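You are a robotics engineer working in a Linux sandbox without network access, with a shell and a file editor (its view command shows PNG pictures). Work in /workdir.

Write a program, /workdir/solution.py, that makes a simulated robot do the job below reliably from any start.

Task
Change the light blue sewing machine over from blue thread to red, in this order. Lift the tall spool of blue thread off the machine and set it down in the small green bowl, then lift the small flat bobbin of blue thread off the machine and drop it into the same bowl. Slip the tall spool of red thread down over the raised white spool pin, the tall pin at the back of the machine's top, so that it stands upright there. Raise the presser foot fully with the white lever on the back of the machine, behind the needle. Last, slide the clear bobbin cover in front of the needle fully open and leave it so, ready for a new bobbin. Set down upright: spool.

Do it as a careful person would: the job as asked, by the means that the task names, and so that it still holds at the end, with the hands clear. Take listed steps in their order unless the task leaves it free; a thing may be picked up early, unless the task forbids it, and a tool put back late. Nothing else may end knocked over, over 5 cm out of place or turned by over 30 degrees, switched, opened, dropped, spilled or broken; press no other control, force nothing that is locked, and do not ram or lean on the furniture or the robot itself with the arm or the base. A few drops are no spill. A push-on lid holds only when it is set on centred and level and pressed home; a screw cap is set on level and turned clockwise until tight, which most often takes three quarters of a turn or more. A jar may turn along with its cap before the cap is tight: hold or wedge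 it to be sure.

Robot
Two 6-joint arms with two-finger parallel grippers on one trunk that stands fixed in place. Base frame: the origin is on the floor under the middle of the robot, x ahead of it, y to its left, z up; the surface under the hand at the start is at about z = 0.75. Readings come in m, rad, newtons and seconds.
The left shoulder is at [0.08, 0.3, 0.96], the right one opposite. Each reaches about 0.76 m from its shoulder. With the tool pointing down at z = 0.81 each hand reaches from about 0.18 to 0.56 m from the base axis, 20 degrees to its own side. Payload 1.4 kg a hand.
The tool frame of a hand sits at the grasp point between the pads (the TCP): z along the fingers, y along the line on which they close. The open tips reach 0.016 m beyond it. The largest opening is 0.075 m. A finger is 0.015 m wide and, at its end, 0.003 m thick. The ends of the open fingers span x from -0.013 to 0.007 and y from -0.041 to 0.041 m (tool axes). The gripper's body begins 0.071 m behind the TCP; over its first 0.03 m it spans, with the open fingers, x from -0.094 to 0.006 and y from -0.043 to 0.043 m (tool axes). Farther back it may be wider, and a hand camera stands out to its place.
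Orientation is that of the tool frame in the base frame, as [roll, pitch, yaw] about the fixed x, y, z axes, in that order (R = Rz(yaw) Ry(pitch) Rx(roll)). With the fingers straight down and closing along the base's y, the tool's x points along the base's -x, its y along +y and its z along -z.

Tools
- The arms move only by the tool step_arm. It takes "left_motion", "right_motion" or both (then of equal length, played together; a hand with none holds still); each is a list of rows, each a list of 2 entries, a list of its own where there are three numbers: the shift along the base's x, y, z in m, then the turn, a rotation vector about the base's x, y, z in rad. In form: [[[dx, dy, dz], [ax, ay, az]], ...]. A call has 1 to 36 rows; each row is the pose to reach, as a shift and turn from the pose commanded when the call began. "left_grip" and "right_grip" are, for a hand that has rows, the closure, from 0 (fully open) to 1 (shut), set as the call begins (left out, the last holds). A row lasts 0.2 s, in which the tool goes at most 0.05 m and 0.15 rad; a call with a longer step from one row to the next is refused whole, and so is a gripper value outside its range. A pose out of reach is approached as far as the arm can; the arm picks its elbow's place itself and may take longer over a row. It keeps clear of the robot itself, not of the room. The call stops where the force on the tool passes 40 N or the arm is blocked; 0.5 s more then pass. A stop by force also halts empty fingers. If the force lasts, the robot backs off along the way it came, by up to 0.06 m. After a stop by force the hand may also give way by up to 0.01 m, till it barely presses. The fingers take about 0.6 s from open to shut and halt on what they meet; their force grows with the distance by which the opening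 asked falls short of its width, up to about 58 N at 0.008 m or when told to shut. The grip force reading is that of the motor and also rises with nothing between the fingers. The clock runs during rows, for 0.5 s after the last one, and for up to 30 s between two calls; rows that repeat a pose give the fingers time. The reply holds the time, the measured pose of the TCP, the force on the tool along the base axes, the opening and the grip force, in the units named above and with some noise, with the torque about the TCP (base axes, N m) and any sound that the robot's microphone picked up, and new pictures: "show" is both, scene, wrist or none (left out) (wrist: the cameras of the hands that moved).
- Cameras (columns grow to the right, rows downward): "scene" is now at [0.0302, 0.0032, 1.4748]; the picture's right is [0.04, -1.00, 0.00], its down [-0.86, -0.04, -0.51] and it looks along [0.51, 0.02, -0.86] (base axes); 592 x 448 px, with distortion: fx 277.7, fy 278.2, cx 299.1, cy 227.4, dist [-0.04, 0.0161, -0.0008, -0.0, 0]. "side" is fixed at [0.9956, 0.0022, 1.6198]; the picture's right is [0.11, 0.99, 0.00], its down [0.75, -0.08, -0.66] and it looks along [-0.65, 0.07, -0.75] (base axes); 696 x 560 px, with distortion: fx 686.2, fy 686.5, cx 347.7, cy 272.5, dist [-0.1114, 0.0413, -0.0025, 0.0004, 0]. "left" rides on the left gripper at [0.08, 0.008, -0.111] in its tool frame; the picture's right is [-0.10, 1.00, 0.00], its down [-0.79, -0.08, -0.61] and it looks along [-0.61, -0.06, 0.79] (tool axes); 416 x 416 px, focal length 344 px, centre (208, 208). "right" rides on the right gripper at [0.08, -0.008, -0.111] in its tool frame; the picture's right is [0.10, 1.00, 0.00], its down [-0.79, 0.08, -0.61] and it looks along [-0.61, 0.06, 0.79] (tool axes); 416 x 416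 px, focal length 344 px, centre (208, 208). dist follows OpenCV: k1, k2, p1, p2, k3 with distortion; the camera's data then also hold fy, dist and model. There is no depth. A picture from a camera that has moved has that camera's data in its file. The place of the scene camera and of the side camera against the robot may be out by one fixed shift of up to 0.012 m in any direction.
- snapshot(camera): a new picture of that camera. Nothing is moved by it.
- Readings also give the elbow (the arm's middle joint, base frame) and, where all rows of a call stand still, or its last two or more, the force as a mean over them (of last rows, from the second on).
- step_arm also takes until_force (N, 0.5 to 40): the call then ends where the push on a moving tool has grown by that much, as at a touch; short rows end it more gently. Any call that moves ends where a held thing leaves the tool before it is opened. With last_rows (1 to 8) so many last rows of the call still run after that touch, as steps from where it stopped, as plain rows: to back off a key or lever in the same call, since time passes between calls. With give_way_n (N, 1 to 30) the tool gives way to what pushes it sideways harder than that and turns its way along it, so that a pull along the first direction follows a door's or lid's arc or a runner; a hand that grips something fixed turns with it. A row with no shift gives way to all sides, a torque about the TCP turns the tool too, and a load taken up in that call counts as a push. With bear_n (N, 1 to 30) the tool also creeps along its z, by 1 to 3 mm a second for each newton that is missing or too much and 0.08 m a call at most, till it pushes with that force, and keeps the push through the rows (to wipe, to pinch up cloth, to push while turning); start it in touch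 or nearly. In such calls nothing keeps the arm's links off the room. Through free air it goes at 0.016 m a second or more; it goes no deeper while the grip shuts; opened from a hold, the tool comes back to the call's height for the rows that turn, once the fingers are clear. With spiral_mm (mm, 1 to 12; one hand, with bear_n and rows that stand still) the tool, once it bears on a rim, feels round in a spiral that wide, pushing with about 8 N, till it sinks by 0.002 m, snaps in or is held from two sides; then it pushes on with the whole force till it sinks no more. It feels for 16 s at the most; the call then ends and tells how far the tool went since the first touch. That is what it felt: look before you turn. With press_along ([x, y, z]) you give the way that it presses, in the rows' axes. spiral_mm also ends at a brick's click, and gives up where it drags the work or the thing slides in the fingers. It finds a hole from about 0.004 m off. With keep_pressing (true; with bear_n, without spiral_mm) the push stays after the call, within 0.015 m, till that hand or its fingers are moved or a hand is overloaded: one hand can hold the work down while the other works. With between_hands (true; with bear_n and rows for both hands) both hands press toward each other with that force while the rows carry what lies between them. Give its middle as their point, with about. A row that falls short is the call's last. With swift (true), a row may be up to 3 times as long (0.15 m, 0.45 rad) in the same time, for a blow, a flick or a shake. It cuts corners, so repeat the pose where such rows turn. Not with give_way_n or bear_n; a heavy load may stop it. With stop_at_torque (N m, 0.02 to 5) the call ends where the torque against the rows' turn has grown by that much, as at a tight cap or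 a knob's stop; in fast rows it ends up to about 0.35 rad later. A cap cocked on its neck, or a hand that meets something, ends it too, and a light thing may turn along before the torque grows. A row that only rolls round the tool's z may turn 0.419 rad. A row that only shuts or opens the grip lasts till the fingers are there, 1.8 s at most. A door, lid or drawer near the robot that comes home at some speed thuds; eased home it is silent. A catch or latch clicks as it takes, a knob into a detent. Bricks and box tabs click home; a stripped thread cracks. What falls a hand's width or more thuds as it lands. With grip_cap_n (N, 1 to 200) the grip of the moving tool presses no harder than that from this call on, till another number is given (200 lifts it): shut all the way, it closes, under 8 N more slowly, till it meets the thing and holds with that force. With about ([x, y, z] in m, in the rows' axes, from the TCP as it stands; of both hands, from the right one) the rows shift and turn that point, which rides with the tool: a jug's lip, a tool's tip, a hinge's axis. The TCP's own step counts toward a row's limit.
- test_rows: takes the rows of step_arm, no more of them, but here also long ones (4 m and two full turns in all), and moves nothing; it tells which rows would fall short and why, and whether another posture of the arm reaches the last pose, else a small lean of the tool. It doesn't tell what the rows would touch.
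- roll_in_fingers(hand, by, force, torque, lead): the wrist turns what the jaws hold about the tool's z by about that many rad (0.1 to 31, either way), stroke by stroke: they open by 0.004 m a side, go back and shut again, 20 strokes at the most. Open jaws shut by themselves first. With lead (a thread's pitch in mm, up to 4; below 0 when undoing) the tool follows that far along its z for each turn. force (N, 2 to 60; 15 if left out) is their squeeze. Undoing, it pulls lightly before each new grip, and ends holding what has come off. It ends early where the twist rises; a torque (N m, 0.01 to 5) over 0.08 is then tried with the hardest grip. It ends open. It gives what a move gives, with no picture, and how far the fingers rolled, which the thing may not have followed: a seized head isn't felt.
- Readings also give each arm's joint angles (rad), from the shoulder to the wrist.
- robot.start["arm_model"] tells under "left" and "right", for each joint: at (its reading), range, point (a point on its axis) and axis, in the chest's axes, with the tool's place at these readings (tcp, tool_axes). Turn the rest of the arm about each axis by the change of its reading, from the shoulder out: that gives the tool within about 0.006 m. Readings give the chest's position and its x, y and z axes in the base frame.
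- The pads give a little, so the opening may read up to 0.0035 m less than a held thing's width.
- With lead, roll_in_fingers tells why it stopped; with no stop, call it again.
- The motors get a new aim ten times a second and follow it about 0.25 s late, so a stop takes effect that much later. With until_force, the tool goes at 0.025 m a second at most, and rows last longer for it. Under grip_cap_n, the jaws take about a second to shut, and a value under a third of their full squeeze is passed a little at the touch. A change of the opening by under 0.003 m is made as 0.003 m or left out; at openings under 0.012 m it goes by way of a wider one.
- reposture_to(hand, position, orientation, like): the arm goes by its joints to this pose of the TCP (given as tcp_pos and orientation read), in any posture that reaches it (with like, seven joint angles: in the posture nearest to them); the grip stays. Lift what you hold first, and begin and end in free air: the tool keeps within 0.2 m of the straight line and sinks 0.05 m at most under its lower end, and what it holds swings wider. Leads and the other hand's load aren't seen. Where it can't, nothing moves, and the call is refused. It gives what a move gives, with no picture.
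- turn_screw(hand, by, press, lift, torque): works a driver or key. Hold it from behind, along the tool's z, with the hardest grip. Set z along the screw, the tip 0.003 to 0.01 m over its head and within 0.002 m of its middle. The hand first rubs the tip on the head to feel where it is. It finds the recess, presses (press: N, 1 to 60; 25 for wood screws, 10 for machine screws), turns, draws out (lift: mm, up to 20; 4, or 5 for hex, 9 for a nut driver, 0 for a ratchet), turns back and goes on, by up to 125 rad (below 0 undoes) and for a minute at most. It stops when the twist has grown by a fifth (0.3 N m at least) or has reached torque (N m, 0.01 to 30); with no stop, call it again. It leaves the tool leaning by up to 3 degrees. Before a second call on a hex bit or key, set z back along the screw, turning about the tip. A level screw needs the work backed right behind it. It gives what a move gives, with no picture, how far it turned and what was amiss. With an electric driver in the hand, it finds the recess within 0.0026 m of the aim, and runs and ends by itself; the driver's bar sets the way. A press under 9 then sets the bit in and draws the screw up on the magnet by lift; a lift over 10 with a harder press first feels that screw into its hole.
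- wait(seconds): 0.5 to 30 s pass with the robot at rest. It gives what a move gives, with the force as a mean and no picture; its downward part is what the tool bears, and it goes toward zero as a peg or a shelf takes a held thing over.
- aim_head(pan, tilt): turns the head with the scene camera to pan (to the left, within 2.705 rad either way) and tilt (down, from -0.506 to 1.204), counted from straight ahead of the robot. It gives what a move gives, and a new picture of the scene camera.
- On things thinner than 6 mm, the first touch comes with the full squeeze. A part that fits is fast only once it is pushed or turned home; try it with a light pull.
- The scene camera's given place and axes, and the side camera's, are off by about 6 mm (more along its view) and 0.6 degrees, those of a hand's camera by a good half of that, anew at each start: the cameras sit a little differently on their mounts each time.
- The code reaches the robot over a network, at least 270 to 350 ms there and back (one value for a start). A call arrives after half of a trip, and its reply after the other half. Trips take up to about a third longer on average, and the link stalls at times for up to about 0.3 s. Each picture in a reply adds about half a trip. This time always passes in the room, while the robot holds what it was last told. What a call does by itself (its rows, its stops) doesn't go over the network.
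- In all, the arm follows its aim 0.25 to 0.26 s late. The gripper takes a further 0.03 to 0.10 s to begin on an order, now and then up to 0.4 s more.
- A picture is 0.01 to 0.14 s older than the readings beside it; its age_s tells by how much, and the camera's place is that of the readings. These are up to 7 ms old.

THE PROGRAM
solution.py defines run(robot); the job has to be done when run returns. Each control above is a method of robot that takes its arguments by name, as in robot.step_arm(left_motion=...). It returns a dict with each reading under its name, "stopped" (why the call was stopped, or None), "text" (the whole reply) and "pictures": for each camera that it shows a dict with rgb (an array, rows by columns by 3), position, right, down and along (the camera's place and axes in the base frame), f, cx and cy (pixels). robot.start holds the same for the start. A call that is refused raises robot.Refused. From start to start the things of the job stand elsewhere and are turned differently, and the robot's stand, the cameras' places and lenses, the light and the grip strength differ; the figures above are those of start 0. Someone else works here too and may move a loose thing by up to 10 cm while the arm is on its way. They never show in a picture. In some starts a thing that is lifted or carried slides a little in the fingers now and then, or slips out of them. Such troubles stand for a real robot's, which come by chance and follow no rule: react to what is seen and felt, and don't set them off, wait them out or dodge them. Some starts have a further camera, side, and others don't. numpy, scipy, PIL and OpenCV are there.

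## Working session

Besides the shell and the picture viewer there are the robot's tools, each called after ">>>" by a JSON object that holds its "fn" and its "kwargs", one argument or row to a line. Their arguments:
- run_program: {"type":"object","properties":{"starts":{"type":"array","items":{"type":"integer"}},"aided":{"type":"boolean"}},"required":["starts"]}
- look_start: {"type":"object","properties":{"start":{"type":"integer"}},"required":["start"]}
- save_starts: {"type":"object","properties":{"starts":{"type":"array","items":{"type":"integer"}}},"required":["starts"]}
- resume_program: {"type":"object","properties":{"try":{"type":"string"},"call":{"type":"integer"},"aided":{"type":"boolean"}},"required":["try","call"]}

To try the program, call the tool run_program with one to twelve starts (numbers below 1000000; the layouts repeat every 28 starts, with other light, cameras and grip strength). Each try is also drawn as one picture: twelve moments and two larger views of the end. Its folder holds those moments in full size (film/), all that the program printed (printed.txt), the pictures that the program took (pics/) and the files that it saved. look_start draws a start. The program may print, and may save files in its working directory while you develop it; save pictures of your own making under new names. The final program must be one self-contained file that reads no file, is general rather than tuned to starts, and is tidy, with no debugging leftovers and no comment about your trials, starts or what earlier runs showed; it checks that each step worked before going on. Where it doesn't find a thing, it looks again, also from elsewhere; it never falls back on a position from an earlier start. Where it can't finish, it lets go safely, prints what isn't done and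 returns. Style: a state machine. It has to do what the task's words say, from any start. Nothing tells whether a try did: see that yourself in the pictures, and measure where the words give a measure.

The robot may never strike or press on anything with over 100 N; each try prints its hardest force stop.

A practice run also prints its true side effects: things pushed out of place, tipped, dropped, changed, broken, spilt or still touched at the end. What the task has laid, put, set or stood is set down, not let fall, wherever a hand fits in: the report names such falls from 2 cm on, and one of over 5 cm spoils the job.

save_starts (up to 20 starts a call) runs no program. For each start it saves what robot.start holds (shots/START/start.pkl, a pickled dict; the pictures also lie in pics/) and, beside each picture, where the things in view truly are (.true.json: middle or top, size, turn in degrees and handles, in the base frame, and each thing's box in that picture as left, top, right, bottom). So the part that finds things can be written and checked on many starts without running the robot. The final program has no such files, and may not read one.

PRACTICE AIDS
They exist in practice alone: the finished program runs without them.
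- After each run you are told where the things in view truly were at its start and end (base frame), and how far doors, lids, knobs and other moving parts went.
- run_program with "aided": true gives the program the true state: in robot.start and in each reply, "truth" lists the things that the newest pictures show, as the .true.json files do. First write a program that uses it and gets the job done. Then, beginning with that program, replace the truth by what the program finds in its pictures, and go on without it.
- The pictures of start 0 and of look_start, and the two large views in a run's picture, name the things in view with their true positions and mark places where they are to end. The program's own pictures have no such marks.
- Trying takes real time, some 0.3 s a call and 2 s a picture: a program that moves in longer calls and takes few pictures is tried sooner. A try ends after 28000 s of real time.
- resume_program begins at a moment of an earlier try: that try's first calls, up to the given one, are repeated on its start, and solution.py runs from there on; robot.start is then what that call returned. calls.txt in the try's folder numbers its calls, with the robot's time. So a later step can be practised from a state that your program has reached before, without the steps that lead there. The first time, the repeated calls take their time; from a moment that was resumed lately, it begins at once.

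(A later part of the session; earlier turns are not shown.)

>>> {"fn": "run_program", "kwargs": {
  "starts": [1036,1037,1038,1039,1040,1041,1042,1043,1044,1045,1046,1047]
}}

```text
start 1036: the program ran to its end; ended at 438 s after 178 calls; force stops 0; side effects: none; picture: runs/044_start1036/film.png
truly, at the start (base frame, m): thread spool middle [0.6, 0.117, 1.008], turned 0.0 degrees; small bowl middle [0.316, -0.1, 0.773], turned 160.0 degrees; wound bobbin middle [0.62, 0.094, 0.996], turned 0.0 degrees; thread spool middle [0.625, 0.23, 0.772], turned -126.0 degrees; spool pin seat top [0.6, 0.117, 0.986], turned 0.0 degrees; presser foot lever middle [0.451, 0.159, 0.885], turned to -0.0 degrees (shut 0.0, open 55.0); bobbin cover middle [0.453, 0.059, 0.816], slid to 0.0 (shut 0.0, open 0.034); empty bobbin middle [0.495, -0.2, 0.756], turned 0.0 degrees; presser foot middle [0.45, 0.112, 0.843], slid to -0.0 (shut 0.0, open 0.008); dotted cotton patch middle [0.552, -0.336, 0.751], its own corners [[0.489, -0.424, 0.751], [0.617, -0.418, 0.751], [0.612, -0.251, 0.751], [0.485, -0.258, 0.752]], 100% lying open; sewing machine middle [0.523, 0.087, 0.875], turned 0.0 degrees; wound bobbin middle [0.485, -0.08, 0.756], turned 0.0 degrees; button middle [0.55, -0.51, 0.752], turned 160.0 degrees; stitch dial middle [0.524, 0.03, 0.947], turned to 40.0 degrees (shut 0.0, open 280.0); accessory drawer middle [0.565, 0.065, 0.767], slid to 0.0 (shut 0.0, open 0.06); thread spool middle [0.675, -0.19, 0.772], turned 0.0 degrees
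truly, at the end (base frame, m): thread spool middle [0.316, -0.106, 0.779], turned -68.0 degrees; small bowl middle [0.316, -0.1, 0.773], turned 160.0 degrees; wound bobbin middle [0.314, -0.129, 0.767], turned 43.0 degrees; thread spool middle [0.6, 0.117, 1.008], turned -102.0 degrees; spool pin seat top [0.6, 0.117, 0.986], turned 0.0 degrees; presser foot lever middle [0.451, 0.16, 0.913], turned to 54.9 degrees (shut 0.0, open 55.0); bobbin cover middle [0.453, 0.025, 0.816], slid to 0.034 (shut 0.0, open 0.034); needle bar middle [0.452, 0.099, 0.873], slid to 0.0003 (shut 0.0, open 0.022); presser foot middle [0.45, 0.112, 0.851], slid to 0.0078 (shut 0.0, open 0.008); sewing machine middle [0.523, 0.086, 0.875], turned 0.0 degrees; stitch dial middle [0.524, 0.03, 0.947], turned to 40.0 degrees (shut 0.0, open 280.0); empty bobbin middle [0.495, -0.2, 0.756], turned 0.0 degrees; winder spindle middle [0.62, 0.094, 0.995], turned to -0.4 degrees (shut 0.0, open 360.0); dotted cotton patch middle [0.552, -0.336, 0.751], its own corners [[0.489, -0.424, 0.751], [0.617, -0.418, 0.751], [0.612, -0.251, 0.751], [0.485, -0.258, 0.752]], 100% lying open; wound bobbin middle [0.485, -0.08, 0.756], turned 0.0 degrees
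truly, parts that move: presser foot lever turns from 0 (shut) to 55 (open) degrees: -0 at the start, -0 to 55 on the way, 54.9 at the end; bobbin cover slides from 0 (shut) to 34 (open) mm: 0 at the start, 0 to 34 on the way, 34 at the end; presser foot slides from 0 (shut) to 8 (open) mm: -0 at the start, -0 to 7.8 on the way, 7.8 at the end; stitch dial turns from 0 (shut) to 280 (open) degrees: 40 at the start, 40 to 40 on the way, 40 at the end; accessory drawer slides from 0 (shut) to 60 (open) mm: 0 at the start, 0 to 0 on the way, 0 at the end; winder spindle turns from 0 (shut) to 360 (open) degrees: -0 at the start, -0.4 to -0 on the way, -0.4 at the end; handwheel turns from 0 (shut) to 360 (open) degrees: -0 at the start, -0 to -0 on the way, 0 at the end; tension dial turns from 0 (shut) to 160 (open) degrees: 80 at the start, 80 to 80 on the way, 80 at the end
Done: find the sewing machine.
Done: stand the blue spool in the bowl.
Done: drop the blue bobbin into the bowl.
GRASP: the red spool is not where it was
Done: slip the red spool over the spool pin.
Done: raise the presser foot.
Done: slide the bobbin cover open.

start 1037: the program ran to its end; ended at 604 s after 216 calls; force stops 0; side effects: none; picture: runs/044_start1037/film.png
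truly, at the start (base frame, m): thread spool middle [0.65, -0.033, 1.008], turned 0.0 degrees; small bowl middle [0.299, -0.136, 0.773], turned -130.0 degrees; wound bobbin middle [0.67, -0.056, 0.996], turned 0.0 degrees; thread spool middle [0.673, 0.086, 0.772], turned -74.0 degrees; spool pin seat top [0.65, -0.033, 0.986], turned 0.0 degrees; presser foot lever middle [0.501, 0.009, 0.885], turned to -0.0 degrees (shut 0.0, open 55.0); bobbin cover middle [0.503, -0.091, 0.816], slid to 0.0 (shut 0.0, open 0.034); wound bobbin middle [0.535, -0.23, 0.756], turned 0.0 degrees; empty bobbin middle [0.545, -0.35, 0.756], turned 0.0 degrees; tension dial middle [0.517, -0.104, 0.954], turned to 80.0 degrees (shut 0.0, open 160.0); stitch dial middle [0.574, -0.12, 0.947], turned to 40.0 degrees (shut 0.0, open 280.0); presser foot middle [0.5, -0.038, 0.843], slid to -0.0 (shut 0.0, open 0.008); sewing machine middle [0.573, -0.063, 0.875], turned 0.0 degrees; dotted cotton patch middle [0.602, -0.486, 0.751], its own corners [[0.539, -0.574, 0.751], [0.667, -0.568, 0.751], [0.662, -0.401, 0.751], [0.535, -0.408, 0.752]], 100% lying open; reverse lever middle [0.655, -0.113, 0.851], slid to -0.0 (shut 0.0, open 0.012); accessory drawer middle [0.615, -0.085, 0.767], slid to 0.0 (shut 0.0, open 0.06)
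truly, at the end (base frame, m): thread spool middle [0.297, -0.134, 0.779], turned 15.0 degrees; small bowl middle [0.299, -0.136, 0.773], turned -130.0 degrees; wound bobbin middle [0.297, -0.159, 0.765], turned 43.0 degrees; thread spool middle [0.65, -0.033, 1.008], turned -104.0 degrees; spool pin seat top [0.65, -0.033, 0.986], turned 0.0 degrees; presser foot lever middle [0.501, 0.01, 0.913], turned to 54.9 degrees (shut 0.0, open 55.0); bobbin cover middle [0.503, -0.125, 0.816], slid to 0.034 (shut 0.0, open 0.034); tension dial middle [0.517, -0.105, 0.954], turned to 80.0 degrees (shut 0.0, open 160.0); stitch dial middle [0.574, -0.12, 0.947], turned to 40.0 degrees (shut 0.0, open 280.0); needle bar middle [0.502, -0.051, 0.873], slid to 0.0002 (shut 0.0, open 0.022); presser foot middle [0.5, -0.038, 0.851], slid to 0.0078 (shut 0.0, open 0.008); wound bobbin middle [0.535, -0.23, 0.756], turned 0.0 degrees; empty bobbin middle [0.545, -0.35, 0.756], turned 0.0 degrees; sewing machine middle [0.573, -0.064, 0.875], turned 0.0 degrees
truly, parts that move: presser foot lever turns from 0 (shut) to 55 (open) degrees: -0 at the start, -0 to 55 on the way, 54.9 at the end; bobbin cover slides from 0 (shut) to 34 (open) mm: 0 at the start, 0 to 34 on the way, 34 at the end; tension dial turns from 0 (shut) to 160 (open) degrees: 80 at the start, 80 to 80 on the way, 80 at the end; stitch dial turns from 0 (shut) to 280 (open) degrees: 40 at the start, 40 to 40 on the way, 40 at the end; presser foot slides from 0 (shut) to 8 (open) mm: -0 at the start, -0 to 7.8 on the way, 7.8 at the end; reverse lever slides from 0 (shut) to 12 (open) mm: -0 at the start, -0 to -0 on the way, -0 at the end; accessory drawer slides from 0 (shut) to 60 (open) mm: 0 at the start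, 0 to 0 on the way, 0 at the end; handwheel turns from 0 (shut) to 360 (open) degrees: -0 at the start, -0 to -0 on the way, 0 at the end
Done: find the sewing machine.
Done: stand the blue spool in the bowl.
Done: drop the blue bobbin into the bowl.
Done: slip the red spool over the spool pin.
Done: raise the presser foot.
Done: slide the bobbin cover open.

start 1038: the program ran to its end; ended at 516 s after 193 calls; force stops 0; side effects: none; picture: runs/044_start1038/film.png
truly, at the start (base frame, m): thread spool middle [0.65, -0.033, 1.008], turned 0.0 degrees; small bowl middle [0.287, -0.056, 0.773], turned 80.0 degrees; wound bobbin middle [0.67, -0.056, 0.996], turned 0.0 degrees; thread spool middle [0.713, 0.112, 0.772], turned 7.0 degrees; spool pin seat top [0.65, -0.033, 0.986], turned 0.0 degrees; presser foot lever middle [0.501, 0.009, 0.885], turned to -0.0 degrees (shut 0.0, open 55.0); bobbin cover middle [0.503, -0.091, 0.816], slid to 0.0 (shut 0.0, open 0.034); empty bobbin middle [0.545, -0.35, 0.756], turned 0.0 degrees; wound bobbin middle [0.535, -0.23, 0.756], turned 0.0 degrees; stitch dial middle [0.574, -0.12, 0.947], turned to 40.0 degrees (shut 0.0, open 280.0); presser foot middle [0.5, -0.038, 0.843], slid to -0.0 (shut 0.0, open 0.008); dotted cotton patch middle [0.602, -0.486, 0.751], its own corners [[0.539, -0.574, 0.751], [0.667, -0.568, 0.751], [0.662, -0.401, 0.751], [0.535, -0.408, 0.752]], 100% lying open; sewing machine middle [0.573, -0.063, 0.875], turned 0.0 degrees; thread spool middle [0.725, -0.34, 0.772], turned 0.0 degrees; power switch middle [0.713, -0.091, 0.853], slid to -0.0 (shut 0.0, open 0.01); winder spindle middle [0.67, -0.056, 0.995], turned to -0.0 degrees (shut 0.0, open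 360.0)
truly, at the end (base frame, m): thread spool middle [0.287, -0.054, 0.779], turned 75.0 degrees; small bowl middle [0.287, -0.056, 0.773], turned 80.0 degrees; wound bobbin middle [0.286, -0.077, 0.765], turned 46.0 degrees; thread spool middle [0.65, -0.033, 1.008], turned -28.0 degrees; spool pin seat top [0.65, -0.033, 0.986], turned 0.0 degrees; presser foot lever middle [0.501, 0.01, 0.913], turned to 54.9 degrees (shut 0.0, open 55.0); bobbin cover middle [0.503, -0.125, 0.816], slid to 0.034 (shut 0.0, open 0.034); tension dial middle [0.517, -0.105, 0.954], turned to 80.0 degrees (shut 0.0, open 160.0); stitch dial middle [0.574, -0.12, 0.947], turned to 40.0 degrees (shut 0.0, open 280.0); needle bar middle [0.502, -0.051, 0.873], slid to 0.0002 (shut 0.0, open 0.022); wound bobbin middle [0.535, -0.23, 0.756], turned 0.0 degrees; presser foot middle [0.5, -0.038, 0.851], slid to 0.0078 (shut 0.0, open 0.008); empty bobbin middle [0.545, -0.35, 0.756], turned 0.0 degrees; sewing machine middle [0.573, -0.064, 0.875], turned 0.0 degrees
truly, parts that move: presser foot lever turns from 0 (shut) to 55 (open) degrees: -0 at the start, -0 to 55 on the way, 54.9 at the end; bobbin cover slides from 0 (shut) to 34 (open) mm: 0 at the start, 0 to 34 on the way, 34 at the end; stitch dial turns from 0 (shut) to 280 (open) degrees: 40 at the start, 40 to 40 on the way, 40 at the end; presser foot slides from 0 (shut) to 8 (open) mm: -0 at the start, -0 to 7.8 on the way, 7.8 at the end; power switch slides from 0 (shut) to 10 (open) mm: -0 at the start, -0 to -0 on the way, -0 at the end; winder spindle turns from 0 (shut) to 360 (open) degrees: -0 at the start, -2 to -0 on the way, -2 at the end; handwheel turns from 0 (shut) to 360 (open) degrees: -0 at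 the start, -0 to -0 on the way, 0 at the end; tension dial turns from 0 (shut) to 160 (open) degrees: 80 at the start, 80 to 80 on the way, 80 at the end
Done: find the sewing machine.
Done: stand the blue spool in the bowl.
Done: drop the blue bobbin into the bowl.
Done: slip the red spool over the spool pin.
Done: raise the presser foot.
Done: slide the bobbin cover open.

start 1039: the program ran to its end; ended at 530 s after 196 calls; force stops 0; side effects: none; picture: runs/044_start1039/film.png
truly, at the start (base frame, m): thread spool middle [0.65, -0.083, 1.008], turned 0.0 degrees; small bowl middle [0.29, -0.19, 0.773], turned 158.0 degrees; wound bobbin middle [0.67, -0.106, 0.996], turned 0.0 degrees; thread spool middle [0.674, -0.029, 0.772], turned 148.0 degrees; spool pin seat top [0.65, -0.083, 0.986], turned 0.0 degrees; presser foot lever middle [0.501, -0.041, 0.885], turned to -0.0 degrees (shut 0.0, open 55.0); bobbin cover middle [0.503, -0.141, 0.816], slid to 0.0 (shut 0.0, open 0.034); wound bobbin middle [0.535, -0.28, 0.756], turned 0.0 degrees; stitch dial middle [0.574, -0.17, 0.947], turned to 40.0 degrees (shut 0.0, open 280.0); presser foot middle [0.5, -0.088, 0.843], slid to -0.0 (shut 0.0, open 0.008); sewing machine middle [0.573, -0.113, 0.875], turned 0.0 degrees; accessory drawer middle [0.615, -0.135, 0.767], slid to 0.0 (shut 0.0, open 0.06); dotted cotton patch middle [0.602, -0.536, 0.751], its own corners [[0.539, -0.624, 0.751], [0.667, -0.618, 0.751], [0.662, -0.451, 0.751], [0.535, -0.458, 0.752]], 100% lying open; winder spindle middle [0.67, -0.106, 0.995], turned to -0.0 degrees (shut 0.0, open 360.0); power switch middle [0.713, -0.141, 0.853], slid to -0.0 (shut 0.0, open 0.01); thread spool middle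 [0.725, -0.39, 0.772], turned 0.0 degrees
truly, at the end (base frame, m): thread spool middle [0.291, -0.187, 0.779], turned 41.0 degrees; small bowl middle [0.29, -0.19, 0.773], turned 158.0 degrees; wound bobbin middle [0.289, -0.211, 0.765], turned 40.0 degrees; thread spool middle [0.649, -0.084, 1.008], turned 149.0 degrees; spool pin seat top [0.65, -0.083, 0.986], turned 0.0 degrees; presser foot lever middle [0.501, -0.04, 0.913], turned to 54.9 degrees (shut 0.0, open 55.0); bobbin cover middle [0.503, -0.175, 0.816], slid to 0.034 (shut 0.0, open 0.034); tension dial middle [0.517, -0.155, 0.954], turned to 80.0 degrees (shut 0.0, open 160.0); stitch dial middle [0.574, -0.17, 0.947], turned to 40.0 degrees (shut 0.0, open 280.0); needle bar middle [0.502, -0.101, 0.873], slid to 0.0002 (shut 0.0, open 0.022); presser foot middle [0.5, -0.088, 0.851], slid to 0.0078 (shut 0.0, open 0.008); wound bobbin middle [0.535, -0.28, 0.756], turned 0.0 degrees; sewing machine middle [0.573, -0.114, 0.875], turned 0.0 degrees; empty bobbin middle [0.545, -0.4, 0.756], turned 0.0 degrees; spool pin middle [0.65, -0.083, 1.01], slid to 0.032 (shut 0.0, open 0.032); winder spindle middle [0.67, -0.106, 0.995], turned to -0.6 degrees (shut 0.0, open 360.0)
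truly, parts that move: presser foot lever turns from 0 (shut) to 55 (open) degrees: -0 at the start, -0 to 55 on the way, 54.9 at the end; bobbin cover slides from 0 (shut) to 34 (open) mm: 0 at the start, 0 to 34 on the way, 34 at the end; stitch dial turns from 0 (shut) to 280 (open) degrees: 40 at the start, 40 to 40 on the way, 40 at the end; presser foot slides from 0 (shut) to 8 (open) mm: -0 at the start, -0 to 7.8 on the way, 7.8 at the end; accessory drawer slides from 0 (shut) to 60 (open) mm: 0 at the start, 0 to 0 on the way, 0 at the end; winder spindle turns from 0 (shut) to 360 (open) degrees: -0 at the start, -1.1 to -0 on the way, -0.6 at the end; power switch slides from 0 (shut) to 10 (open) mm: -0 at the start, -0 to -0 on the way, -0 at the end; handwheel turns from 0 (shut) to 360 (open) degrees: -0 at the start, -0 to -0 on the way, -0 at the end
Done: find the sewing machine.
Done: stand the blue spool in the bowl.
Done: drop the blue bobbin into the bowl.
Done: slip the red spool over the spool pin.
Done: raise the presser foot.
Done: slide the bobbin cover open.

start 1040: the program ran to its end; ended at 455 s after 177 calls; force stops 0; side effects: none; picture: runs/044_start1040/film.png
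truly, at the start (base frame, m): thread spool middle [0.554, 0.436, 1.008], turned 45.0 degrees; small bowl middle [0.439, 0.103, 0.773], turned -45.0 degrees; wound bobbin middle [0.584, 0.434, 0.996], turned 45.0 degrees; thread spool middle [0.494, 0.574, 0.772], turned 68.0 degrees; spool pin seat top [0.554, 0.436, 0.986], turned 45.0 degrees; presser foot lever middle [0.419, 0.361, 0.885], turned to -0.0 degrees (shut 0.0, open 55.0); bobbin cover middle [0.491, 0.291, 0.816], slid to 0.0 (shut 0.0, open 0.034); presser foot middle [0.451, 0.327, 0.843], slid to -0.0 (shut 0.0, open 0.008); sewing machine middle [0.521, 0.36, 0.875], turned 45.0 degrees; stitch dial middle [0.561, 0.321, 0.947], turned to 40.0 degrees (shut 0.0, open 280.0); accessory drawer middle [0.566, 0.375, 0.767], slid to 0.0 (shut 0.0, open 0.06); wound bobbin middle [0.612, 0.216, 0.756], turned 45.0 degrees; reverse lever middle [0.614, 0.384, 0.851], slid to -0.0 (shut 0.0, open 0.012); power switch middle [0.639, 0.44, 0.853], slid to -0.0 (shut 0.0, open 0.01); handwheel middle [0.624, 0.464, 0.94], turned to -0.0 degrees (shut 0.0, open 360.0); power plug middle [0.611, 0.479, 0.802], turned 135.0 degrees
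truly, at the end (base frame, m): thread spool middle [0.44, 0.102, 0.779], turned 38.0 degrees; small bowl middle [0.439, 0.103, 0.773], turned -45.0 degrees; wound bobbin middle [0.422, 0.118, 0.765], turned -1.0 degrees; thread spool middle [0.555, 0.436, 1.008], turned 82.0 degrees; spool pin seat top [0.554, 0.436, 0.986], turned 45.0 degrees; presser foot lever middle [0.418, 0.361, 0.913], turned to 54.9 degrees (shut 0.0, open 55.0); bobbin cover middle [0.515, 0.267, 0.816], slid to 0.034 (shut 0.0, open 0.034); needle bar middle [0.462, 0.319, 0.873], slid to 0.0003 (shut 0.0, open 0.022); presser foot middle [0.451, 0.327, 0.851], slid to 0.0078 (shut 0.0, open 0.008); stitch dial middle [0.561, 0.321, 0.947], turned to 40.0 degrees (shut 0.0, open 280.0); spool pin middle [0.554, 0.436, 1.01], slid to 0.0317 (shut 0.0, open 0.032); sewing machine middle [0.521, 0.36, 0.875], turned 45.0 degrees; winder spindle middle [0.584, 0.434, 0.995], turned to 0.7 degrees (shut 0.0, open 360.0); handwheel middle [0.624, 0.464, 0.94], turned to -0.0 degrees (shut 0.0, open 360.0); reverse lever middle [0.614, 0.384, 0.851], slid to -0.0 (shut 0.0, open 0.012); accessory drawer middle [0.566, 0.375, 0.767], slid to 0.0 (shut 0.0, open 0.06)
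truly, parts that move: presser foot lever turns from 0 (shut) to 55 (open) degrees: -0 at the start, -0 to 55 on the way, 54.9 at the end; bobbin cover slides from 0 (shut) to 34 (open) mm: 0 at the start, 0 to 34 on the way, 34 at the end; presser foot slides from 0 (shut) to 8 (open) mm: -0 at the start, -0 to 7.8 on the way, 7.8 at the end; stitch dial turns from 0 (shut) to 280 (open) degrees: 40 at the start, 40 to 40 on the way, 40 at the end; accessory drawer slides from 0 (shut) to 60 (open) mm: 0 at the start, 0 to 0 on the way, 0 at the end; reverse lever slides from 0 (shut) to 12 (open) mm: -0 at the start, -0 to -0 on the way, -0 at the end; power switch slides from 0 (shut) to 10 (open) mm: -0 at the start, -0 to -0 on the way, -0 at the end; handwheel turns from 0 (shut) to 360 (open) degrees: -0 at the start, -0 to -0 on the way, -0 at the end
Done: find the sewing machine.
Done: stand the blue spool in the bowl.
Done: drop the blue bobbin into the bowl.
Done: slip the red spool over the spool pin.
Done: raise the presser foot.
Done: slide the bobbin cover open.

start 1041: the program ran to its end; ended at 550 s after 208 calls; force stops 0; side effects: none; picture: runs/044_start1041/film.png
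truly, at the start (base frame, m): thread spool middle [0.65, -0.083, 1.008], turned 0.0 degrees; small bowl middle [0.3, -0.06, 0.773], turned -71.0 degrees; wound bobbin middle [0.67, -0.106, 0.996], turned 0.0 degrees; thread spool middle [0.686, 0.023, 0.772], turned -77.0 degrees; spool pin seat top [0.65, -0.083, 0.986], turned 0.0 degrees; presser foot lever middle [0.501, -0.041, 0.885], turned to -0.0 degrees (shut 0.0, open 55.0); bobbin cover middle [0.503, -0.141, 0.816], slid to 0.0 (shut 0.0, open 0.034); wound bobbin middle [0.535, -0.28, 0.756], turned 0.0 degrees; stitch dial middle [0.574, -0.17, 0.947], turned to 40.0 degrees (shut 0.0, open 280.0); presser foot middle [0.5, -0.088, 0.843], slid to -0.0 (shut 0.0, open 0.008); sewing machine middle [0.573, -0.113, 0.875], turned 0.0 degrees; dotted cotton patch middle [0.602, -0.536, 0.751], its own corners [[0.539, -0.624, 0.751], [0.667, -0.618, 0.751], [0.662, -0.451, 0.751], [0.535, -0.458, 0.752]], 100% lying open; winder spindle middle [0.67, -0.106, 0.995], turned to -0.0 degrees (shut 0.0, open 360.0); power switch middle [0.713, -0.141, 0.853], slid to -0.0 (shut 0.0, open 0.01); thread spool middle [0.725, -0.39, 0.772], turned 0.0 degrees; pedal plug middle [0.718, -0.135, 0.809], turned 90.0 degrees
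truly, at the end (base frame, m): thread spool middle [0.298, -0.057, 0.779], turned 68.0 degrees; small bowl middle [0.3, -0.06, 0.773], turned -71.0 degrees; wound bobbin middle [0.31, -0.077, 0.767], turned -177.0 degrees; thread spool middle [0.649, -0.083, 1.008], turned -98.0 degrees; spool pin seat top [0.65, -0.083, 0.986], turned 0.0 degrees; presser foot lever middle [0.501, -0.04, 0.913], turned to 54.9 degrees (shut 0.0, open 55.0); bobbin cover middle [0.503, -0.175, 0.816], slid to 0.034 (shut 0.0, open 0.034); tension dial middle [0.517, -0.155, 0.954], turned to 80.0 degrees (shut 0.0, open 160.0); stitch dial middle [0.574, -0.17, 0.947], turned to 40.0 degrees (shut 0.0, open 280.0); needle bar middle [0.502, -0.101, 0.873], slid to 0.0003 (shut 0.0, open 0.022); presser foot middle [0.5, -0.088, 0.851], slid to 0.0078 (shut 0.0, open 0.008); wound bobbin middle [0.535, -0.28, 0.756], turned 0.0 degrees; sewing machine middle [0.573, -0.114, 0.875], turned 0.0 degrees; empty bobbin middle [0.545, -0.4, 0.756], turned 0.0 degrees; spool pin middle [0.65, -0.083, 1.009], slid to 0.0316 (shut 0.0, open 0.032); winder spindle middle [0.67, -0.106, 0.995], turned to 0.0 degrees (shut 0.0, open 360.0)
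truly, parts that move: presser foot lever turns from 0 (shut) to 55 (open) degrees: -0 at the start, -0 to 55 on the way, 54.9 at the end; bobbin cover slides from 0 (shut) to 34 (open) mm: 0 at the start, 0 to 34 on the way, 34 at the end; stitch dial turns from 0 (shut) to 280 (open) degrees: 40 at the start, 40 to 40 on the way, 40 at the end; presser foot slides from 0 (shut) to 8 (open) mm: -0 at the start, -0 to 7.8 on the way, 7.8 at the end; winder spindle turns from 0 (shut) to 360 (open) degrees: -0 at the start, -0.5 to -0 on the way, 0 at the end; power switch slides from 0 (shut) to 10 (open) mm: -0 at the start, -0 to -0 on the way, -0 at the end; handwheel turns from 0 (shut) to 360 (open) degrees: -0 at the start, -0 to -0 on the way, 0 at the end; tension dial turns from 0 (shut) to 160 (open) degrees: 80 at the start, 80 to 80 on the way, 80 at the end
Done: find the sewing machine.
Done: stand the blue spool in the bowl.
Done: drop the blue bobbin into the bowl.
Done: slip the red spool over the spool pin.
Done: raise the presser foot.
Done: slide the bobbin cover open.

start 1042: the program ran to its end; ended at 478 s after 176 calls; force stops 0; side effects: none; picture: runs/044_start1042/film.png
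truly, at the start (base frame, m): thread spool middle [0.65, -0.083, 1.008], turned 0.0 degrees; small bowl middle [0.406, -0.252, 0.773], turned -3.0 degrees; wound bobbin middle [0.67, -0.106, 0.996], turned 0.0 degrees; thread spool middle [0.669, -0.001, 0.772], turned 4.0 degrees; spool pin seat top [0.65, -0.083, 0.986], turned 0.0 degrees; presser foot lever middle [0.501, -0.041, 0.885], turned to -0.0 degrees (shut 0.0, open 55.0); bobbin cover middle [0.503, -0.141, 0.816], slid to 0.0 (shut 0.0, open 0.034); wound bobbin middle [0.535, -0.28, 0.756], turned 0.0 degrees; stitch dial middle [0.574, -0.17, 0.947], turned to 40.0 degrees (shut 0.0, open 280.0); presser foot middle [0.5, -0.088, 0.843], slid to -0.0 (shut 0.0, open 0.008); sewing machine middle [0.573, -0.113, 0.875], turned 0.0 degrees; accessory drawer middle [0.615, -0.135, 0.767], slid to 0.0 (shut 0.0, open 0.06); dotted cotton patch middle [0.602, -0.536, 0.751], its own corners [[0.539, -0.624, 0.751], [0.667, -0.618, 0.751], [0.662, -0.451, 0.751], [0.535, -0.458, 0.752]], 100% lying open; winder spindle middle [0.67, -0.106, 0.995], turned to -0.0 degrees (shut 0.0, open 360.0); thread spool middle [0.725, -0.39, 0.772], turned 0.0 degrees; pedal plug middle [0.718, -0.135, 0.809], turned 90.0 degrees
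truly, at the end (base frame, m): thread spool middle [0.407, -0.254, 0.779], turned -70.0 degrees; small bowl middle [0.406, -0.252, 0.773], turned -3.0 degrees; wound bobbin middle [0.392, -0.273, 0.766], turned 16.0 degrees; thread spool middle [0.65, -0.083, 1.008], turned -2.0 degrees; spool pin seat top [0.65, -0.083, 0.986], turned 0.0 degrees; presser foot lever middle [0.501, -0.04, 0.913], turned to 54.9 degrees (shut 0.0, open 55.0); bobbin cover middle [0.503, -0.175, 0.816], slid to 0.034 (shut 0.0, open 0.034); tension dial middle [0.517, -0.155, 0.954], turned to 80.0 degrees (shut 0.0, open 160.0); stitch dial middle [0.574, -0.17, 0.947], turned to 40.0 degrees (shut 0.0, open 280.0); needle bar middle [0.502, -0.101, 0.873], slid to 0.0003 (shut 0.0, open 0.022); presser foot middle [0.5, -0.088, 0.851], slid to 0.0078 (shut 0.0, open 0.008); wound bobbin middle [0.535, -0.28, 0.756], turned 0.0 degrees; sewing machine middle [0.573, -0.114, 0.875], turned 0.0 degrees; empty bobbin middle [0.545, -0.4, 0.756], turned 0.0 degrees; winder spindle middle [0.67, -0.106, 0.995], turned to -1.3 degrees (shut 0.0, open 360.0)
truly, parts that move: presser foot lever turns from 0 (shut) to 55 (open) degrees: -0 at the start, -0 to 55 on the way, 54.9 at the end; bobbin cover slides from 0 (shut) to 34 (open) mm: 0 at the start, 0 to 34 on the way, 34 at the end; stitch dial turns from 0 (shut) to 280 (open) degrees: 40 at the start, 40 to 40 on the way, 40 at the end; presser foot slides from 0 (shut) to 8 (open) mm: -0 at the start, -0 to 7.8 on the way, 7.8 at the end; accessory drawer slides from 0 (shut) to 60 (open) mm: 0 at the start, 0 to 0 on the way, 0 at the end; winder spindle turns from 0 (shut) to 360 (open) degrees: -0 at the start, -1.3 to -0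 on the way, -1.3 at the end; handwheel turns from 0 (shut) to 360 (open) degrees: -0 at the start, -0 to -0 on the way, 0 at the end; tension dial turns from 0 (shut) to 160 (open) degrees: 80 at the start, 80 to 80 on the way, 80 at the end
Done: find the sewing machine.
Done: stand the blue spool in the bowl.
Done: drop the blue bobbin into the bowl.
Done: slip the red spool over the spool pin.
Done: raise the presser foot.
Done: slide the bobbin cover open.

start 1043: the program ran to its end; ended at 596 s after 210 calls; force stops 0; side effects: none; picture: runs/044_start1043/film.png
truly, at the start (base frame, m): thread spool middle [0.65, 0.017, 1.008], turned 0.0 degrees; small bowl middle [0.322, -0.165, 0.773], turned 104.0 degrees; wound bobbin middle [0.67, -0.006, 0.996], turned 0.0 degrees; thread spool middle [0.677, 0.135, 0.772], turned -92.0 degrees; spool pin seat top [0.65, 0.017, 0.986], turned 0.0 degrees; presser foot lever middle [0.501, 0.059, 0.885], turned to -0.0 degrees (shut 0.0, open 55.0); empty bobbin middle [0.545, -0.3, 0.756], turned 0.0 degrees; wound bobbin middle [0.535, -0.18, 0.756], turned 0.0 degrees; dotted cotton patch middle [0.602, -0.436, 0.751], its own corners [[0.539, -0.524, 0.751], [0.667, -0.518, 0.751], [0.662, -0.351, 0.751], [0.535, -0.358, 0.752]], 100% lying open; stitch dial middle [0.574, -0.07, 0.947], turned to 40.0 degrees (shut 0.0, open 280.0); presser foot middle [0.5, 0.012, 0.843], slid to -0.0 (shut 0.0, open 0.008); sewing machine middle [0.573, -0.013, 0.875], turned 0.0 degrees; thread spool middle [0.725, -0.29, 0.772], turned 0.0 degrees; reverse lever middle [0.655, -0.063, 0.851], slid to -0.0 (shut 0.0, open 0.012); accessory drawer middle [0.615, -0.035, 0.767], slid to 0.0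 (shut 0.0, open 0.06); button middle [0.6, -0.61, 0.752], turned 160.0 degrees
truly, at the end (base frame, m): thread spool middle [0.322, -0.16, 0.779], turned -69.0 degrees; small bowl middle [0.322, -0.165, 0.773], turned 104.0 degrees; wound bobbin middle [0.319, -0.186, 0.767], turned -1.0 degrees; thread spool middle [0.649, 0.017, 1.008], turned -114.0 degrees; spool pin seat top [0.65, 0.017, 0.986], turned 0.0 degrees; presser foot lever middle [0.501, 0.06, 0.913], turned to 54.9 degrees (shut 0.0, open 55.0); bobbin cover middle [0.503, -0.075, 0.816], slid to 0.034 (shut 0.0, open 0.034); tension dial middle [0.517, -0.055, 0.954], turned to 80.0 degrees (shut 0.0, open 160.0); stitch dial middle [0.574, -0.07, 0.947], turned to 40.0 degrees (shut 0.0, open 280.0); empty bobbin middle [0.545, -0.3, 0.756], turned 0.0 degrees; wound bobbin middle [0.535, -0.18, 0.756], turned 0.0 degrees; needle bar middle [0.502, -0.001, 0.873], slid to 0.0003 (shut 0.0, open 0.022); presser foot middle [0.5, 0.012, 0.851], slid to 0.0078 (shut 0.0, open 0.008)
truly, parts that move: presser foot lever turns from 0 (shut) to 55 (open) degrees: -0 at the start, -0 to 55 on the way, 54.9 at the end; stitch dial turns from 0 (shut) to 280 (open) degrees: 40 at the start, 40 to 40 on the way, 40 at the end; presser foot slides from 0 (shut) to 8 (open) mm: -0 at the start, -0 to 7.8 on the way, 7.8 at the end; reverse lever slides from 0 (shut) to 12 (open) mm: -0 at the start, -0 to -0 on the way, -0 at the end; accessory drawer slides from 0 (shut) to 60 (open) mm: 0 at the start, 0 to 0 on the way, 0 at the end; handwheel turns from 0 (shut) to 360 (open) degrees: -0 at the start, -0 to -0 on the way, 0 at the end; power switch slides from 0 (shut) to 10 (open) mm: -0 at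 the start, -0 to -0 on the way, -0 at the end; bobbin cover slides from 0 (shut) to 34 (open) mm: 0 at the start, 0 to 34 on the way, 34 at the end
Done: find the sewing machine.
Done: stand the blue spool in the bowl.
Done: drop the blue bobbin into the bowl.
Done: slip the red spool over the spool pin.
Done: raise the presser foot.
Done: slide the bobbin cover open.

start 1044: the program ran to its end; ended at 504 s after 190 calls; force stops 0; side effects: none; picture: runs/044_start1044/film.png
truly, at the start (base frame, m): thread spool middle [0.65, -0.033, 1.008], turned 0.0 degrees; small bowl middle [0.306, -0.103, 0.773], turned 13.0 degrees; wound bobbin middle [0.67, -0.056, 0.996], turned 0.0 degrees; thread spool middle [0.691, 0.116, 0.772], turned -77.0 degrees; spool pin seat top [0.65, -0.033, 0.986], turned 0.0 degrees; presser foot lever middle [0.501, 0.009, 0.885], turned to -0.0 degrees (shut 0.0, open 55.0); bobbin cover middle [0.503, -0.091, 0.816], slid to 0.0 (shut 0.0, open 0.034); wound bobbin middle [0.535, -0.23, 0.756], turned 0.0 degrees; empty bobbin middle [0.545, -0.35, 0.756], turned 0.0 degrees; stitch dial middle [0.574, -0.12, 0.947], turned to 40.0 degrees (shut 0.0, open 280.0); presser foot middle [0.5, -0.038, 0.843], slid to -0.0 (shut 0.0, open 0.008); sewing machine middle [0.573, -0.063, 0.875], turned 0.0 degrees; dotted cotton patch middle [0.602, -0.486, 0.751], its own corners [[0.539, -0.574, 0.751], [0.667, -0.568, 0.751], [0.662, -0.401, 0.751], [0.535, -0.408, 0.752]], 100% lying open; accessory drawer middle [0.615, -0.085, 0.767], slid to 0.0 (shut 0.0, open 0.06); thread spool middle [0.725, -0.34, 0.772], turned 0.0 degrees; power switch middle [0.713, -0.091, 0.853], slid to -0.0 (shut 0.0,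 open 0.01)
truly, at the end (base frame, m): thread spool middle [0.302, -0.107, 0.779], turned 50.0 degrees; small bowl middle [0.306, -0.103, 0.773], turned 13.0 degrees; wound bobbin middle [0.308, -0.132, 0.767], turned 43.0 degrees; thread spool middle [0.649, -0.034, 1.008], turned -119.0 degrees; spool pin seat top [0.65, -0.033, 0.986], turned 0.0 degrees; presser foot lever middle [0.501, 0.01, 0.913], turned to 54.9 degrees (shut 0.0, open 55.0); bobbin cover middle [0.503, -0.125, 0.816], slid to 0.034 (shut 0.0, open 0.034); tension dial middle [0.517, -0.105, 0.954], turned to 80.0 degrees (shut 0.0, open 160.0); stitch dial middle [0.574, -0.12, 0.947], turned to 40.0 degrees (shut 0.0, open 280.0); needle bar middle [0.502, -0.051, 0.873], slid to 0.0003 (shut 0.0, open 0.022); presser foot middle [0.5, -0.038, 0.851], slid to 0.0078 (shut 0.0, open 0.008); wound bobbin middle [0.535, -0.23, 0.756], turned 0.0 degrees; empty bobbin middle [0.545, -0.35, 0.756], turned 0.0 degrees; sewing machine middle [0.573, -0.064, 0.875], turned 0.0 degrees
truly, parts that move: presser foot lever turns from 0 (shut) to 55 (open) degrees: -0 at the start, -0 to 55 on the way, 54.9 at the end; bobbin cover slides from 0 (shut) to 34 (open) mm: 0 at the start, 0 to 34 on the way, 34 at the end; stitch dial turns from 0 (shut) to 280 (open) degrees: 40 at the start, 40 to 40 on the way, 40 at the end; presser foot slides from 0 (shut) to 8 (open) mm: -0 at the start, -0 to 7.8 on the way, 7.8 at the end; accessory drawer slides from 0 (shut) to 60 (open) mm: 0 at the start, 0 to 0 on the way, 0 at the end; power switch slides from 0 (shut) to 10 (open) mm: -0 at the start, -0 to -0 on the way, -0 at the end; handwheel turns from 0 (shut) to 360 (open) degrees: -0 at the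 start, -0 to -0 on the way, 0 at the end; tension dial turns from 0 (shut) to 160 (open) degrees: 80 at the start, 80 to 80 on the way, 80 at the end
Done: find the sewing machine.
Done: stand the blue spool in the bowl.
Done: drop the blue bobbin into the bowl.
Done: slip the red spool over the spool pin.
Done: raise the presser foot.
Done: slide the bobbin cover open.

start 1045: the program ran to its end; ended at 467 s after 184 calls; force stops 0; side effects: none; picture: runs/044_start1045/film.png
truly, at the start (base frame, m): thread spool middle [0.65, -0.033, 1.008], turned 0.0 degrees; small bowl middle [0.332, -0.178, 0.773], turned -52.0 degrees; wound bobbin middle [0.67, -0.056, 0.996], turned 0.0 degrees; thread spool middle [0.691, 0.018, 0.772], turned -174.0 degrees; spool pin seat top [0.65, -0.033, 0.986], turned 0.0 degrees; presser foot lever middle [0.501, 0.009, 0.885], turned to -0.0 degrees (shut 0.0, open 55.0); bobbin cover middle [0.503, -0.091, 0.816], slid to 0.0 (shut 0.0, open 0.034); wound bobbin middle [0.535, -0.23, 0.756], turned 0.0 degrees; empty bobbin middle [0.545, -0.35, 0.756], turned 0.0 degrees; tension dial middle [0.517, -0.104, 0.954], turned to 80.0 degrees (shut 0.0, open 160.0); stitch dial middle [0.574, -0.12, 0.947], turned to 40.0 degrees (shut 0.0, open 280.0); presser foot middle [0.5, -0.038, 0.843], slid to -0.0 (shut 0.0, open 0.008); sewing machine middle [0.573, -0.063, 0.875], turned 0.0 degrees; dotted cotton patch middle [0.602, -0.486, 0.751], its own corners [[0.539, -0.574, 0.751], [0.667, -0.568, 0.751], [0.662, -0.401, 0.751], [0.535, -0.408, 0.752]], 100% lying open; reverse lever middle [0.655, -0.113, 0.851], slid to -0.0 (shut 0.0, open 0.012); accessory drawer middle [0.615, -0.085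, 0.767], slid to 0.0 (shut 0.0, open 0.06)
truly, at the end (base frame, m): thread spool middle [0.332, -0.176, 0.779], turned 56.0 degrees; small bowl middle [0.332, -0.178, 0.773], turned -52.0 degrees; wound bobbin middle [0.33, -0.199, 0.765], turned 41.0 degrees; thread spool middle [0.649, -0.032, 1.008], turned -144.0 degrees; spool pin seat top [0.65, -0.033, 0.986], turned 0.0 degrees; presser foot lever middle [0.501, 0.01, 0.913], turned to 54.9 degrees (shut 0.0, open 55.0); bobbin cover middle [0.503, -0.125, 0.816], slid to 0.034 (shut 0.0, open 0.034); tension dial middle [0.517, -0.104, 0.954], turned to 80.0 degrees (shut 0.0, open 160.0); stitch dial middle [0.574, -0.12, 0.947], turned to 40.0 degrees (shut 0.0, open 280.0); needle bar middle [0.502, -0.051, 0.873], slid to 0.0004 (shut 0.0, open 0.022); presser foot middle [0.5, -0.038, 0.851], slid to 0.0078 (shut 0.0, open 0.008); wound bobbin middle [0.535, -0.23, 0.756], turned 0.0 degrees; empty bobbin middle [0.545, -0.35, 0.756], turned 0.0 degrees; sewing machine middle [0.573, -0.063, 0.875], turned 0.0 degrees
truly, parts that move: presser foot lever turns from 0 (shut) to 55 (open) degrees: -0 at the start, -0 to 55 on the way, 54.9 at the end; bobbin cover slides from 0 (shut) to 34 (open) mm: 0 at the start, 0 to 34 on the way, 34 at the end; tension dial turns from 0 (shut) to 160 (open) degrees: 80 at the start, 80 to 80 on the way, 80 at the end; stitch dial turns from 0 (shut) to 280 (open) degrees: 40 at the start, 40 to 40 on the way, 40 at the end; presser foot slides from 0 (shut) to 8 (open) mm: -0 at the start, -0 to 7.8 on the way, 7.8 at the end; reverse lever slides from 0 (shut) to 12 (open) mm: -0 at the start, -0 to -0 on the way, -0 at the end; accessory drawer slides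 from 0 (shut) to 60 (open) mm: 0 at the start, 0 to 0 on the way, 0 at the end; handwheel turns from 0 (shut) to 360 (open) degrees: -0 at the start, -0 to -0 on the way, -0 at the end
Done: find the sewing machine.
Done: stand the blue spool in the bowl.
Done: drop the blue bobbin into the bowl.
Done: slip the red spool over the spool pin.
Done: raise the presser foot.
Done: slide the bobbin cover open.

start 1046: the program ran to its end; ended at 533 s after 199 calls; force stops 0; side effects: none; picture: runs/044_start1046/film.png
truly, at the start (base frame, m): thread spool middle [0.65, -0.033, 1.008], turned 0.0 degrees; small bowl middle [0.335, -0.189, 0.773], turned -94.0 degrees; wound bobbin middle [0.67, -0.056, 0.996], turned 0.0 degrees; thread spool middle [0.713, 0.114, 0.772], turned -57.0 degrees; spool pin seat top [0.65, -0.033, 0.986], turned 0.0 degrees; presser foot lever middle [0.501, 0.009, 0.885], turned to -0.0 degrees (shut 0.0, open 55.0); bobbin cover middle [0.503, -0.091, 0.816], slid to 0.0 (shut 0.0, open 0.034); empty bobbin middle [0.545, -0.35, 0.756], turned 0.0 degrees; wound bobbin middle [0.535, -0.23, 0.756], turned 0.0 degrees; stitch dial middle [0.574, -0.12, 0.947], turned to 40.0 degrees (shut 0.0, open 280.0); presser foot middle [0.5, -0.038, 0.843], slid to -0.0 (shut 0.0, open 0.008); dotted cotton patch middle [0.602, -0.486, 0.751], its own corners [[0.539, -0.574, 0.751], [0.667, -0.568, 0.751], [0.662, -0.401, 0.751], [0.535, -0.408, 0.752]], 100% lying open; sewing machine middle [0.573, -0.063, 0.875], turned 0.0 degrees; reverse lever middle [0.655, -0.113, 0.851], slid to -0.0 (shut 0.0, open 0.012); accessory drawer middle [0.615, -0.085, 0.767], slid to 0.0 (shut 0.0, open 0.06); thread spool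 middle [0.725, -0.34, 0.772], turned 0.0 degrees
truly, at the end (base frame, m): thread spool middle [0.336, -0.189, 0.779], turned 30.0 degrees; small bowl middle [0.335, -0.189, 0.773], turned -94.0 degrees; wound bobbin middle [0.315, -0.178, 0.765], turned -70.0 degrees; thread spool middle [0.649, -0.033, 1.008], turned -54.0 degrees; spool pin seat top [0.65, -0.033, 0.986], turned 0.0 degrees; presser foot lever middle [0.501, 0.01, 0.913], turned to 54.9 degrees (shut 0.0, open 55.0); bobbin cover middle [0.503, -0.125, 0.816], slid to 0.034 (shut 0.0, open 0.034); tension dial middle [0.517, -0.105, 0.954], turned to 80.0 degrees (shut 0.0, open 160.0); stitch dial middle [0.574, -0.12, 0.947], turned to 40.0 degrees (shut 0.0, open 280.0); needle bar middle [0.502, -0.051, 0.873], slid to 0.0003 (shut 0.0, open 0.022); presser foot middle [0.5, -0.038, 0.851], slid to 0.0078 (shut 0.0, open 0.008); wound bobbin middle [0.535, -0.23, 0.756], turned 0.0 degrees; empty bobbin middle [0.545, -0.35, 0.756], turned 0.0 degrees; sewing machine middle [0.573, -0.064, 0.875], turned 0.0 degrees
truly, parts that move: presser foot lever turns from 0 (shut) to 55 (open) degrees: -0 at the start, -0 to 55 on the way, 54.9 at the end; bobbin cover slides from 0 (shut) to 34 (open) mm: 0 at the start, 0 to 34 on the way, 34 at the end; stitch dial turns from 0 (shut) to 280 (open) degrees: 40 at the start, 40 to 40 on the way, 40 at the end; presser foot slides from 0 (shut) to 8 (open) mm: -0 at the start, -0 to 7.8 on the way, 7.8 at the end; reverse lever slides from 0 (shut) to 12 (open) mm: -0 at the start, -0 to -0 on the way, -0 at the end; accessory drawer slides from 0 (shut) to 60 (open) mm: 0 at the start, 0 to 0 on the way, 0 at the end; handwheel turns from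 0 (shut) to 360 (open) degrees: -0 at the start, -0 to -0 on the way, 0 at the end; power switch slides from 0 (shut) to 10 (open) mm: -0 at the start, -0 to -0 on the way, -0 at the end
Done: find the sewing machine.
Done: stand the blue spool in the bowl.
Done: drop the blue bobbin into the bowl.
Done: slip the red spool over the spool pin.
Done: raise the presser foot.
Done: slide the bobbin cover open.

start 1047: the program ran to its end; ended at 511 s after 199 calls; force stops 0; side effects: none; picture: runs/044_start1047/film.png
truly, at the start (base frame, m): thread spool middle [0.65, -0.083, 1.008], turned 0.0 degrees; small bowl middle [0.288, -0.209, 0.773], turned -92.0 degrees; wound bobbin middle [0.67, -0.106, 0.996], turned 0.0 degrees; thread spool middle [0.717, 0.064, 0.772], turned -46.0 degrees; spool pin seat top [0.65, -0.083, 0.986], turned 0.0 degrees; presser foot lever middle [0.501, -0.041, 0.885], turned to -0.0 degrees (shut 0.0, open 55.0); bobbin cover middle [0.503, -0.141, 0.816], slid to 0.0 (shut 0.0, open 0.034); wound bobbin middle [0.535, -0.28, 0.756], turned 0.0 degrees; empty bobbin middle [0.545, -0.4, 0.756], turned 0.0 degrees; stitch dial middle [0.574, -0.17, 0.947], turned to 40.0 degrees (shut 0.0, open 280.0); presser foot middle [0.5, -0.088, 0.843], slid to -0.0 (shut 0.0, open 0.008); sewing machine middle [0.573, -0.113, 0.875], turned 0.0 degrees; dotted cotton patch middle [0.602, -0.536, 0.751], its own corners [[0.539, -0.624, 0.751], [0.667, -0.618, 0.751], [0.662, -0.451, 0.751], [0.535, -0.458, 0.752]], 100% lying open; winder spindle middle [0.67, -0.106, 0.995], turned to -0.0 degrees (shut 0.0, open 360.0); power switch middle [0.713, -0.141, 0.853], slid to -0.0 (shut 0.0, open 0.01); thread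 spool middle [0.725, -0.39, 0.772], turned 0.0 degrees
truly, at the end (base frame, m): thread spool middle [0.288, -0.207, 0.779], turned 49.0 degrees; small bowl middle [0.288, -0.209, 0.773], turned -92.0 degrees; wound bobbin middle [0.288, -0.231, 0.765], turned 48.0 degrees; thread spool middle [0.65, -0.082, 1.008], turned -81.0 degrees; spool pin seat top [0.65, -0.083, 0.986], turned 0.0 degrees; presser foot lever middle [0.501, -0.04, 0.913], turned to 54.9 degrees (shut 0.0, open 55.0); bobbin cover middle [0.503, -0.175, 0.816], slid to 0.034 (shut 0.0, open 0.034); tension dial middle [0.517, -0.155, 0.954], turned to 80.0 degrees (shut 0.0, open 160.0); stitch dial middle [0.574, -0.17, 0.947], turned to 40.0 degrees (shut 0.0, open 280.0); needle bar middle [0.502, -0.101, 0.873], slid to 0.0002 (shut 0.0, open 0.022); presser foot middle [0.5, -0.088, 0.851], slid to 0.0078 (shut 0.0, open 0.008); wound bobbin middle [0.535, -0.28, 0.756], turned 0.0 degrees; sewing machine middle [0.573, -0.114, 0.875], turned 0.0 degrees; empty bobbin middle [0.545, -0.4, 0.756], turned 0.0 degrees; winder spindle middle [0.67, -0.106, 0.995], turned to -0.4 degrees (shut 0.0, open 360.0); reverse lever middle [0.656, -0.163, 0.851], slid to -0.0 (shut 0.0, open 0.012)
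truly, parts that move: presser foot lever turns from 0 (shut) to 55 (open) degrees: -0 at the start, -0 to 55 on the way, 54.9 at the end; bobbin cover slides from 0 (shut) to 34 (open) mm: 0 at the start, 0 to 34 on the way, 34 at the end; stitch dial turns from 0 (shut) to 280 (open) degrees: 40 at the start, 40 to 40 on the way, 40 at the end; presser foot slides from 0 (shut) to 8 (open) mm: -0 at the start, -0 to 7.8 on the way, 7.8 at the end; winder spindle turns from 0 (shut) to 360 (open) degrees: -0 at the start, -0.4 to 0.4 on the way, -0.4 at the end; power switch slides from 0 (shut) to 10 (open) mm: -0 at the start, -0 to -0 on the way, -0 at the end; handwheel turns from 0 (shut) to 360 (open) degrees: -0 at the start, -0 to -0 on the way, -0 at the end; tension dial turns from 0 (shut) to 160 (open) degrees: 80 at the start, 80 to 80 on the way, 80 at the end
Done: find the sewing machine.
Done: stand the blue spool in the bowl.
Done: drop the blue bobbin into the bowl.
Done: slip the red spool over the spool pin.
Done: raise the presser foot.
Done: slide the bobbin cover open.
```

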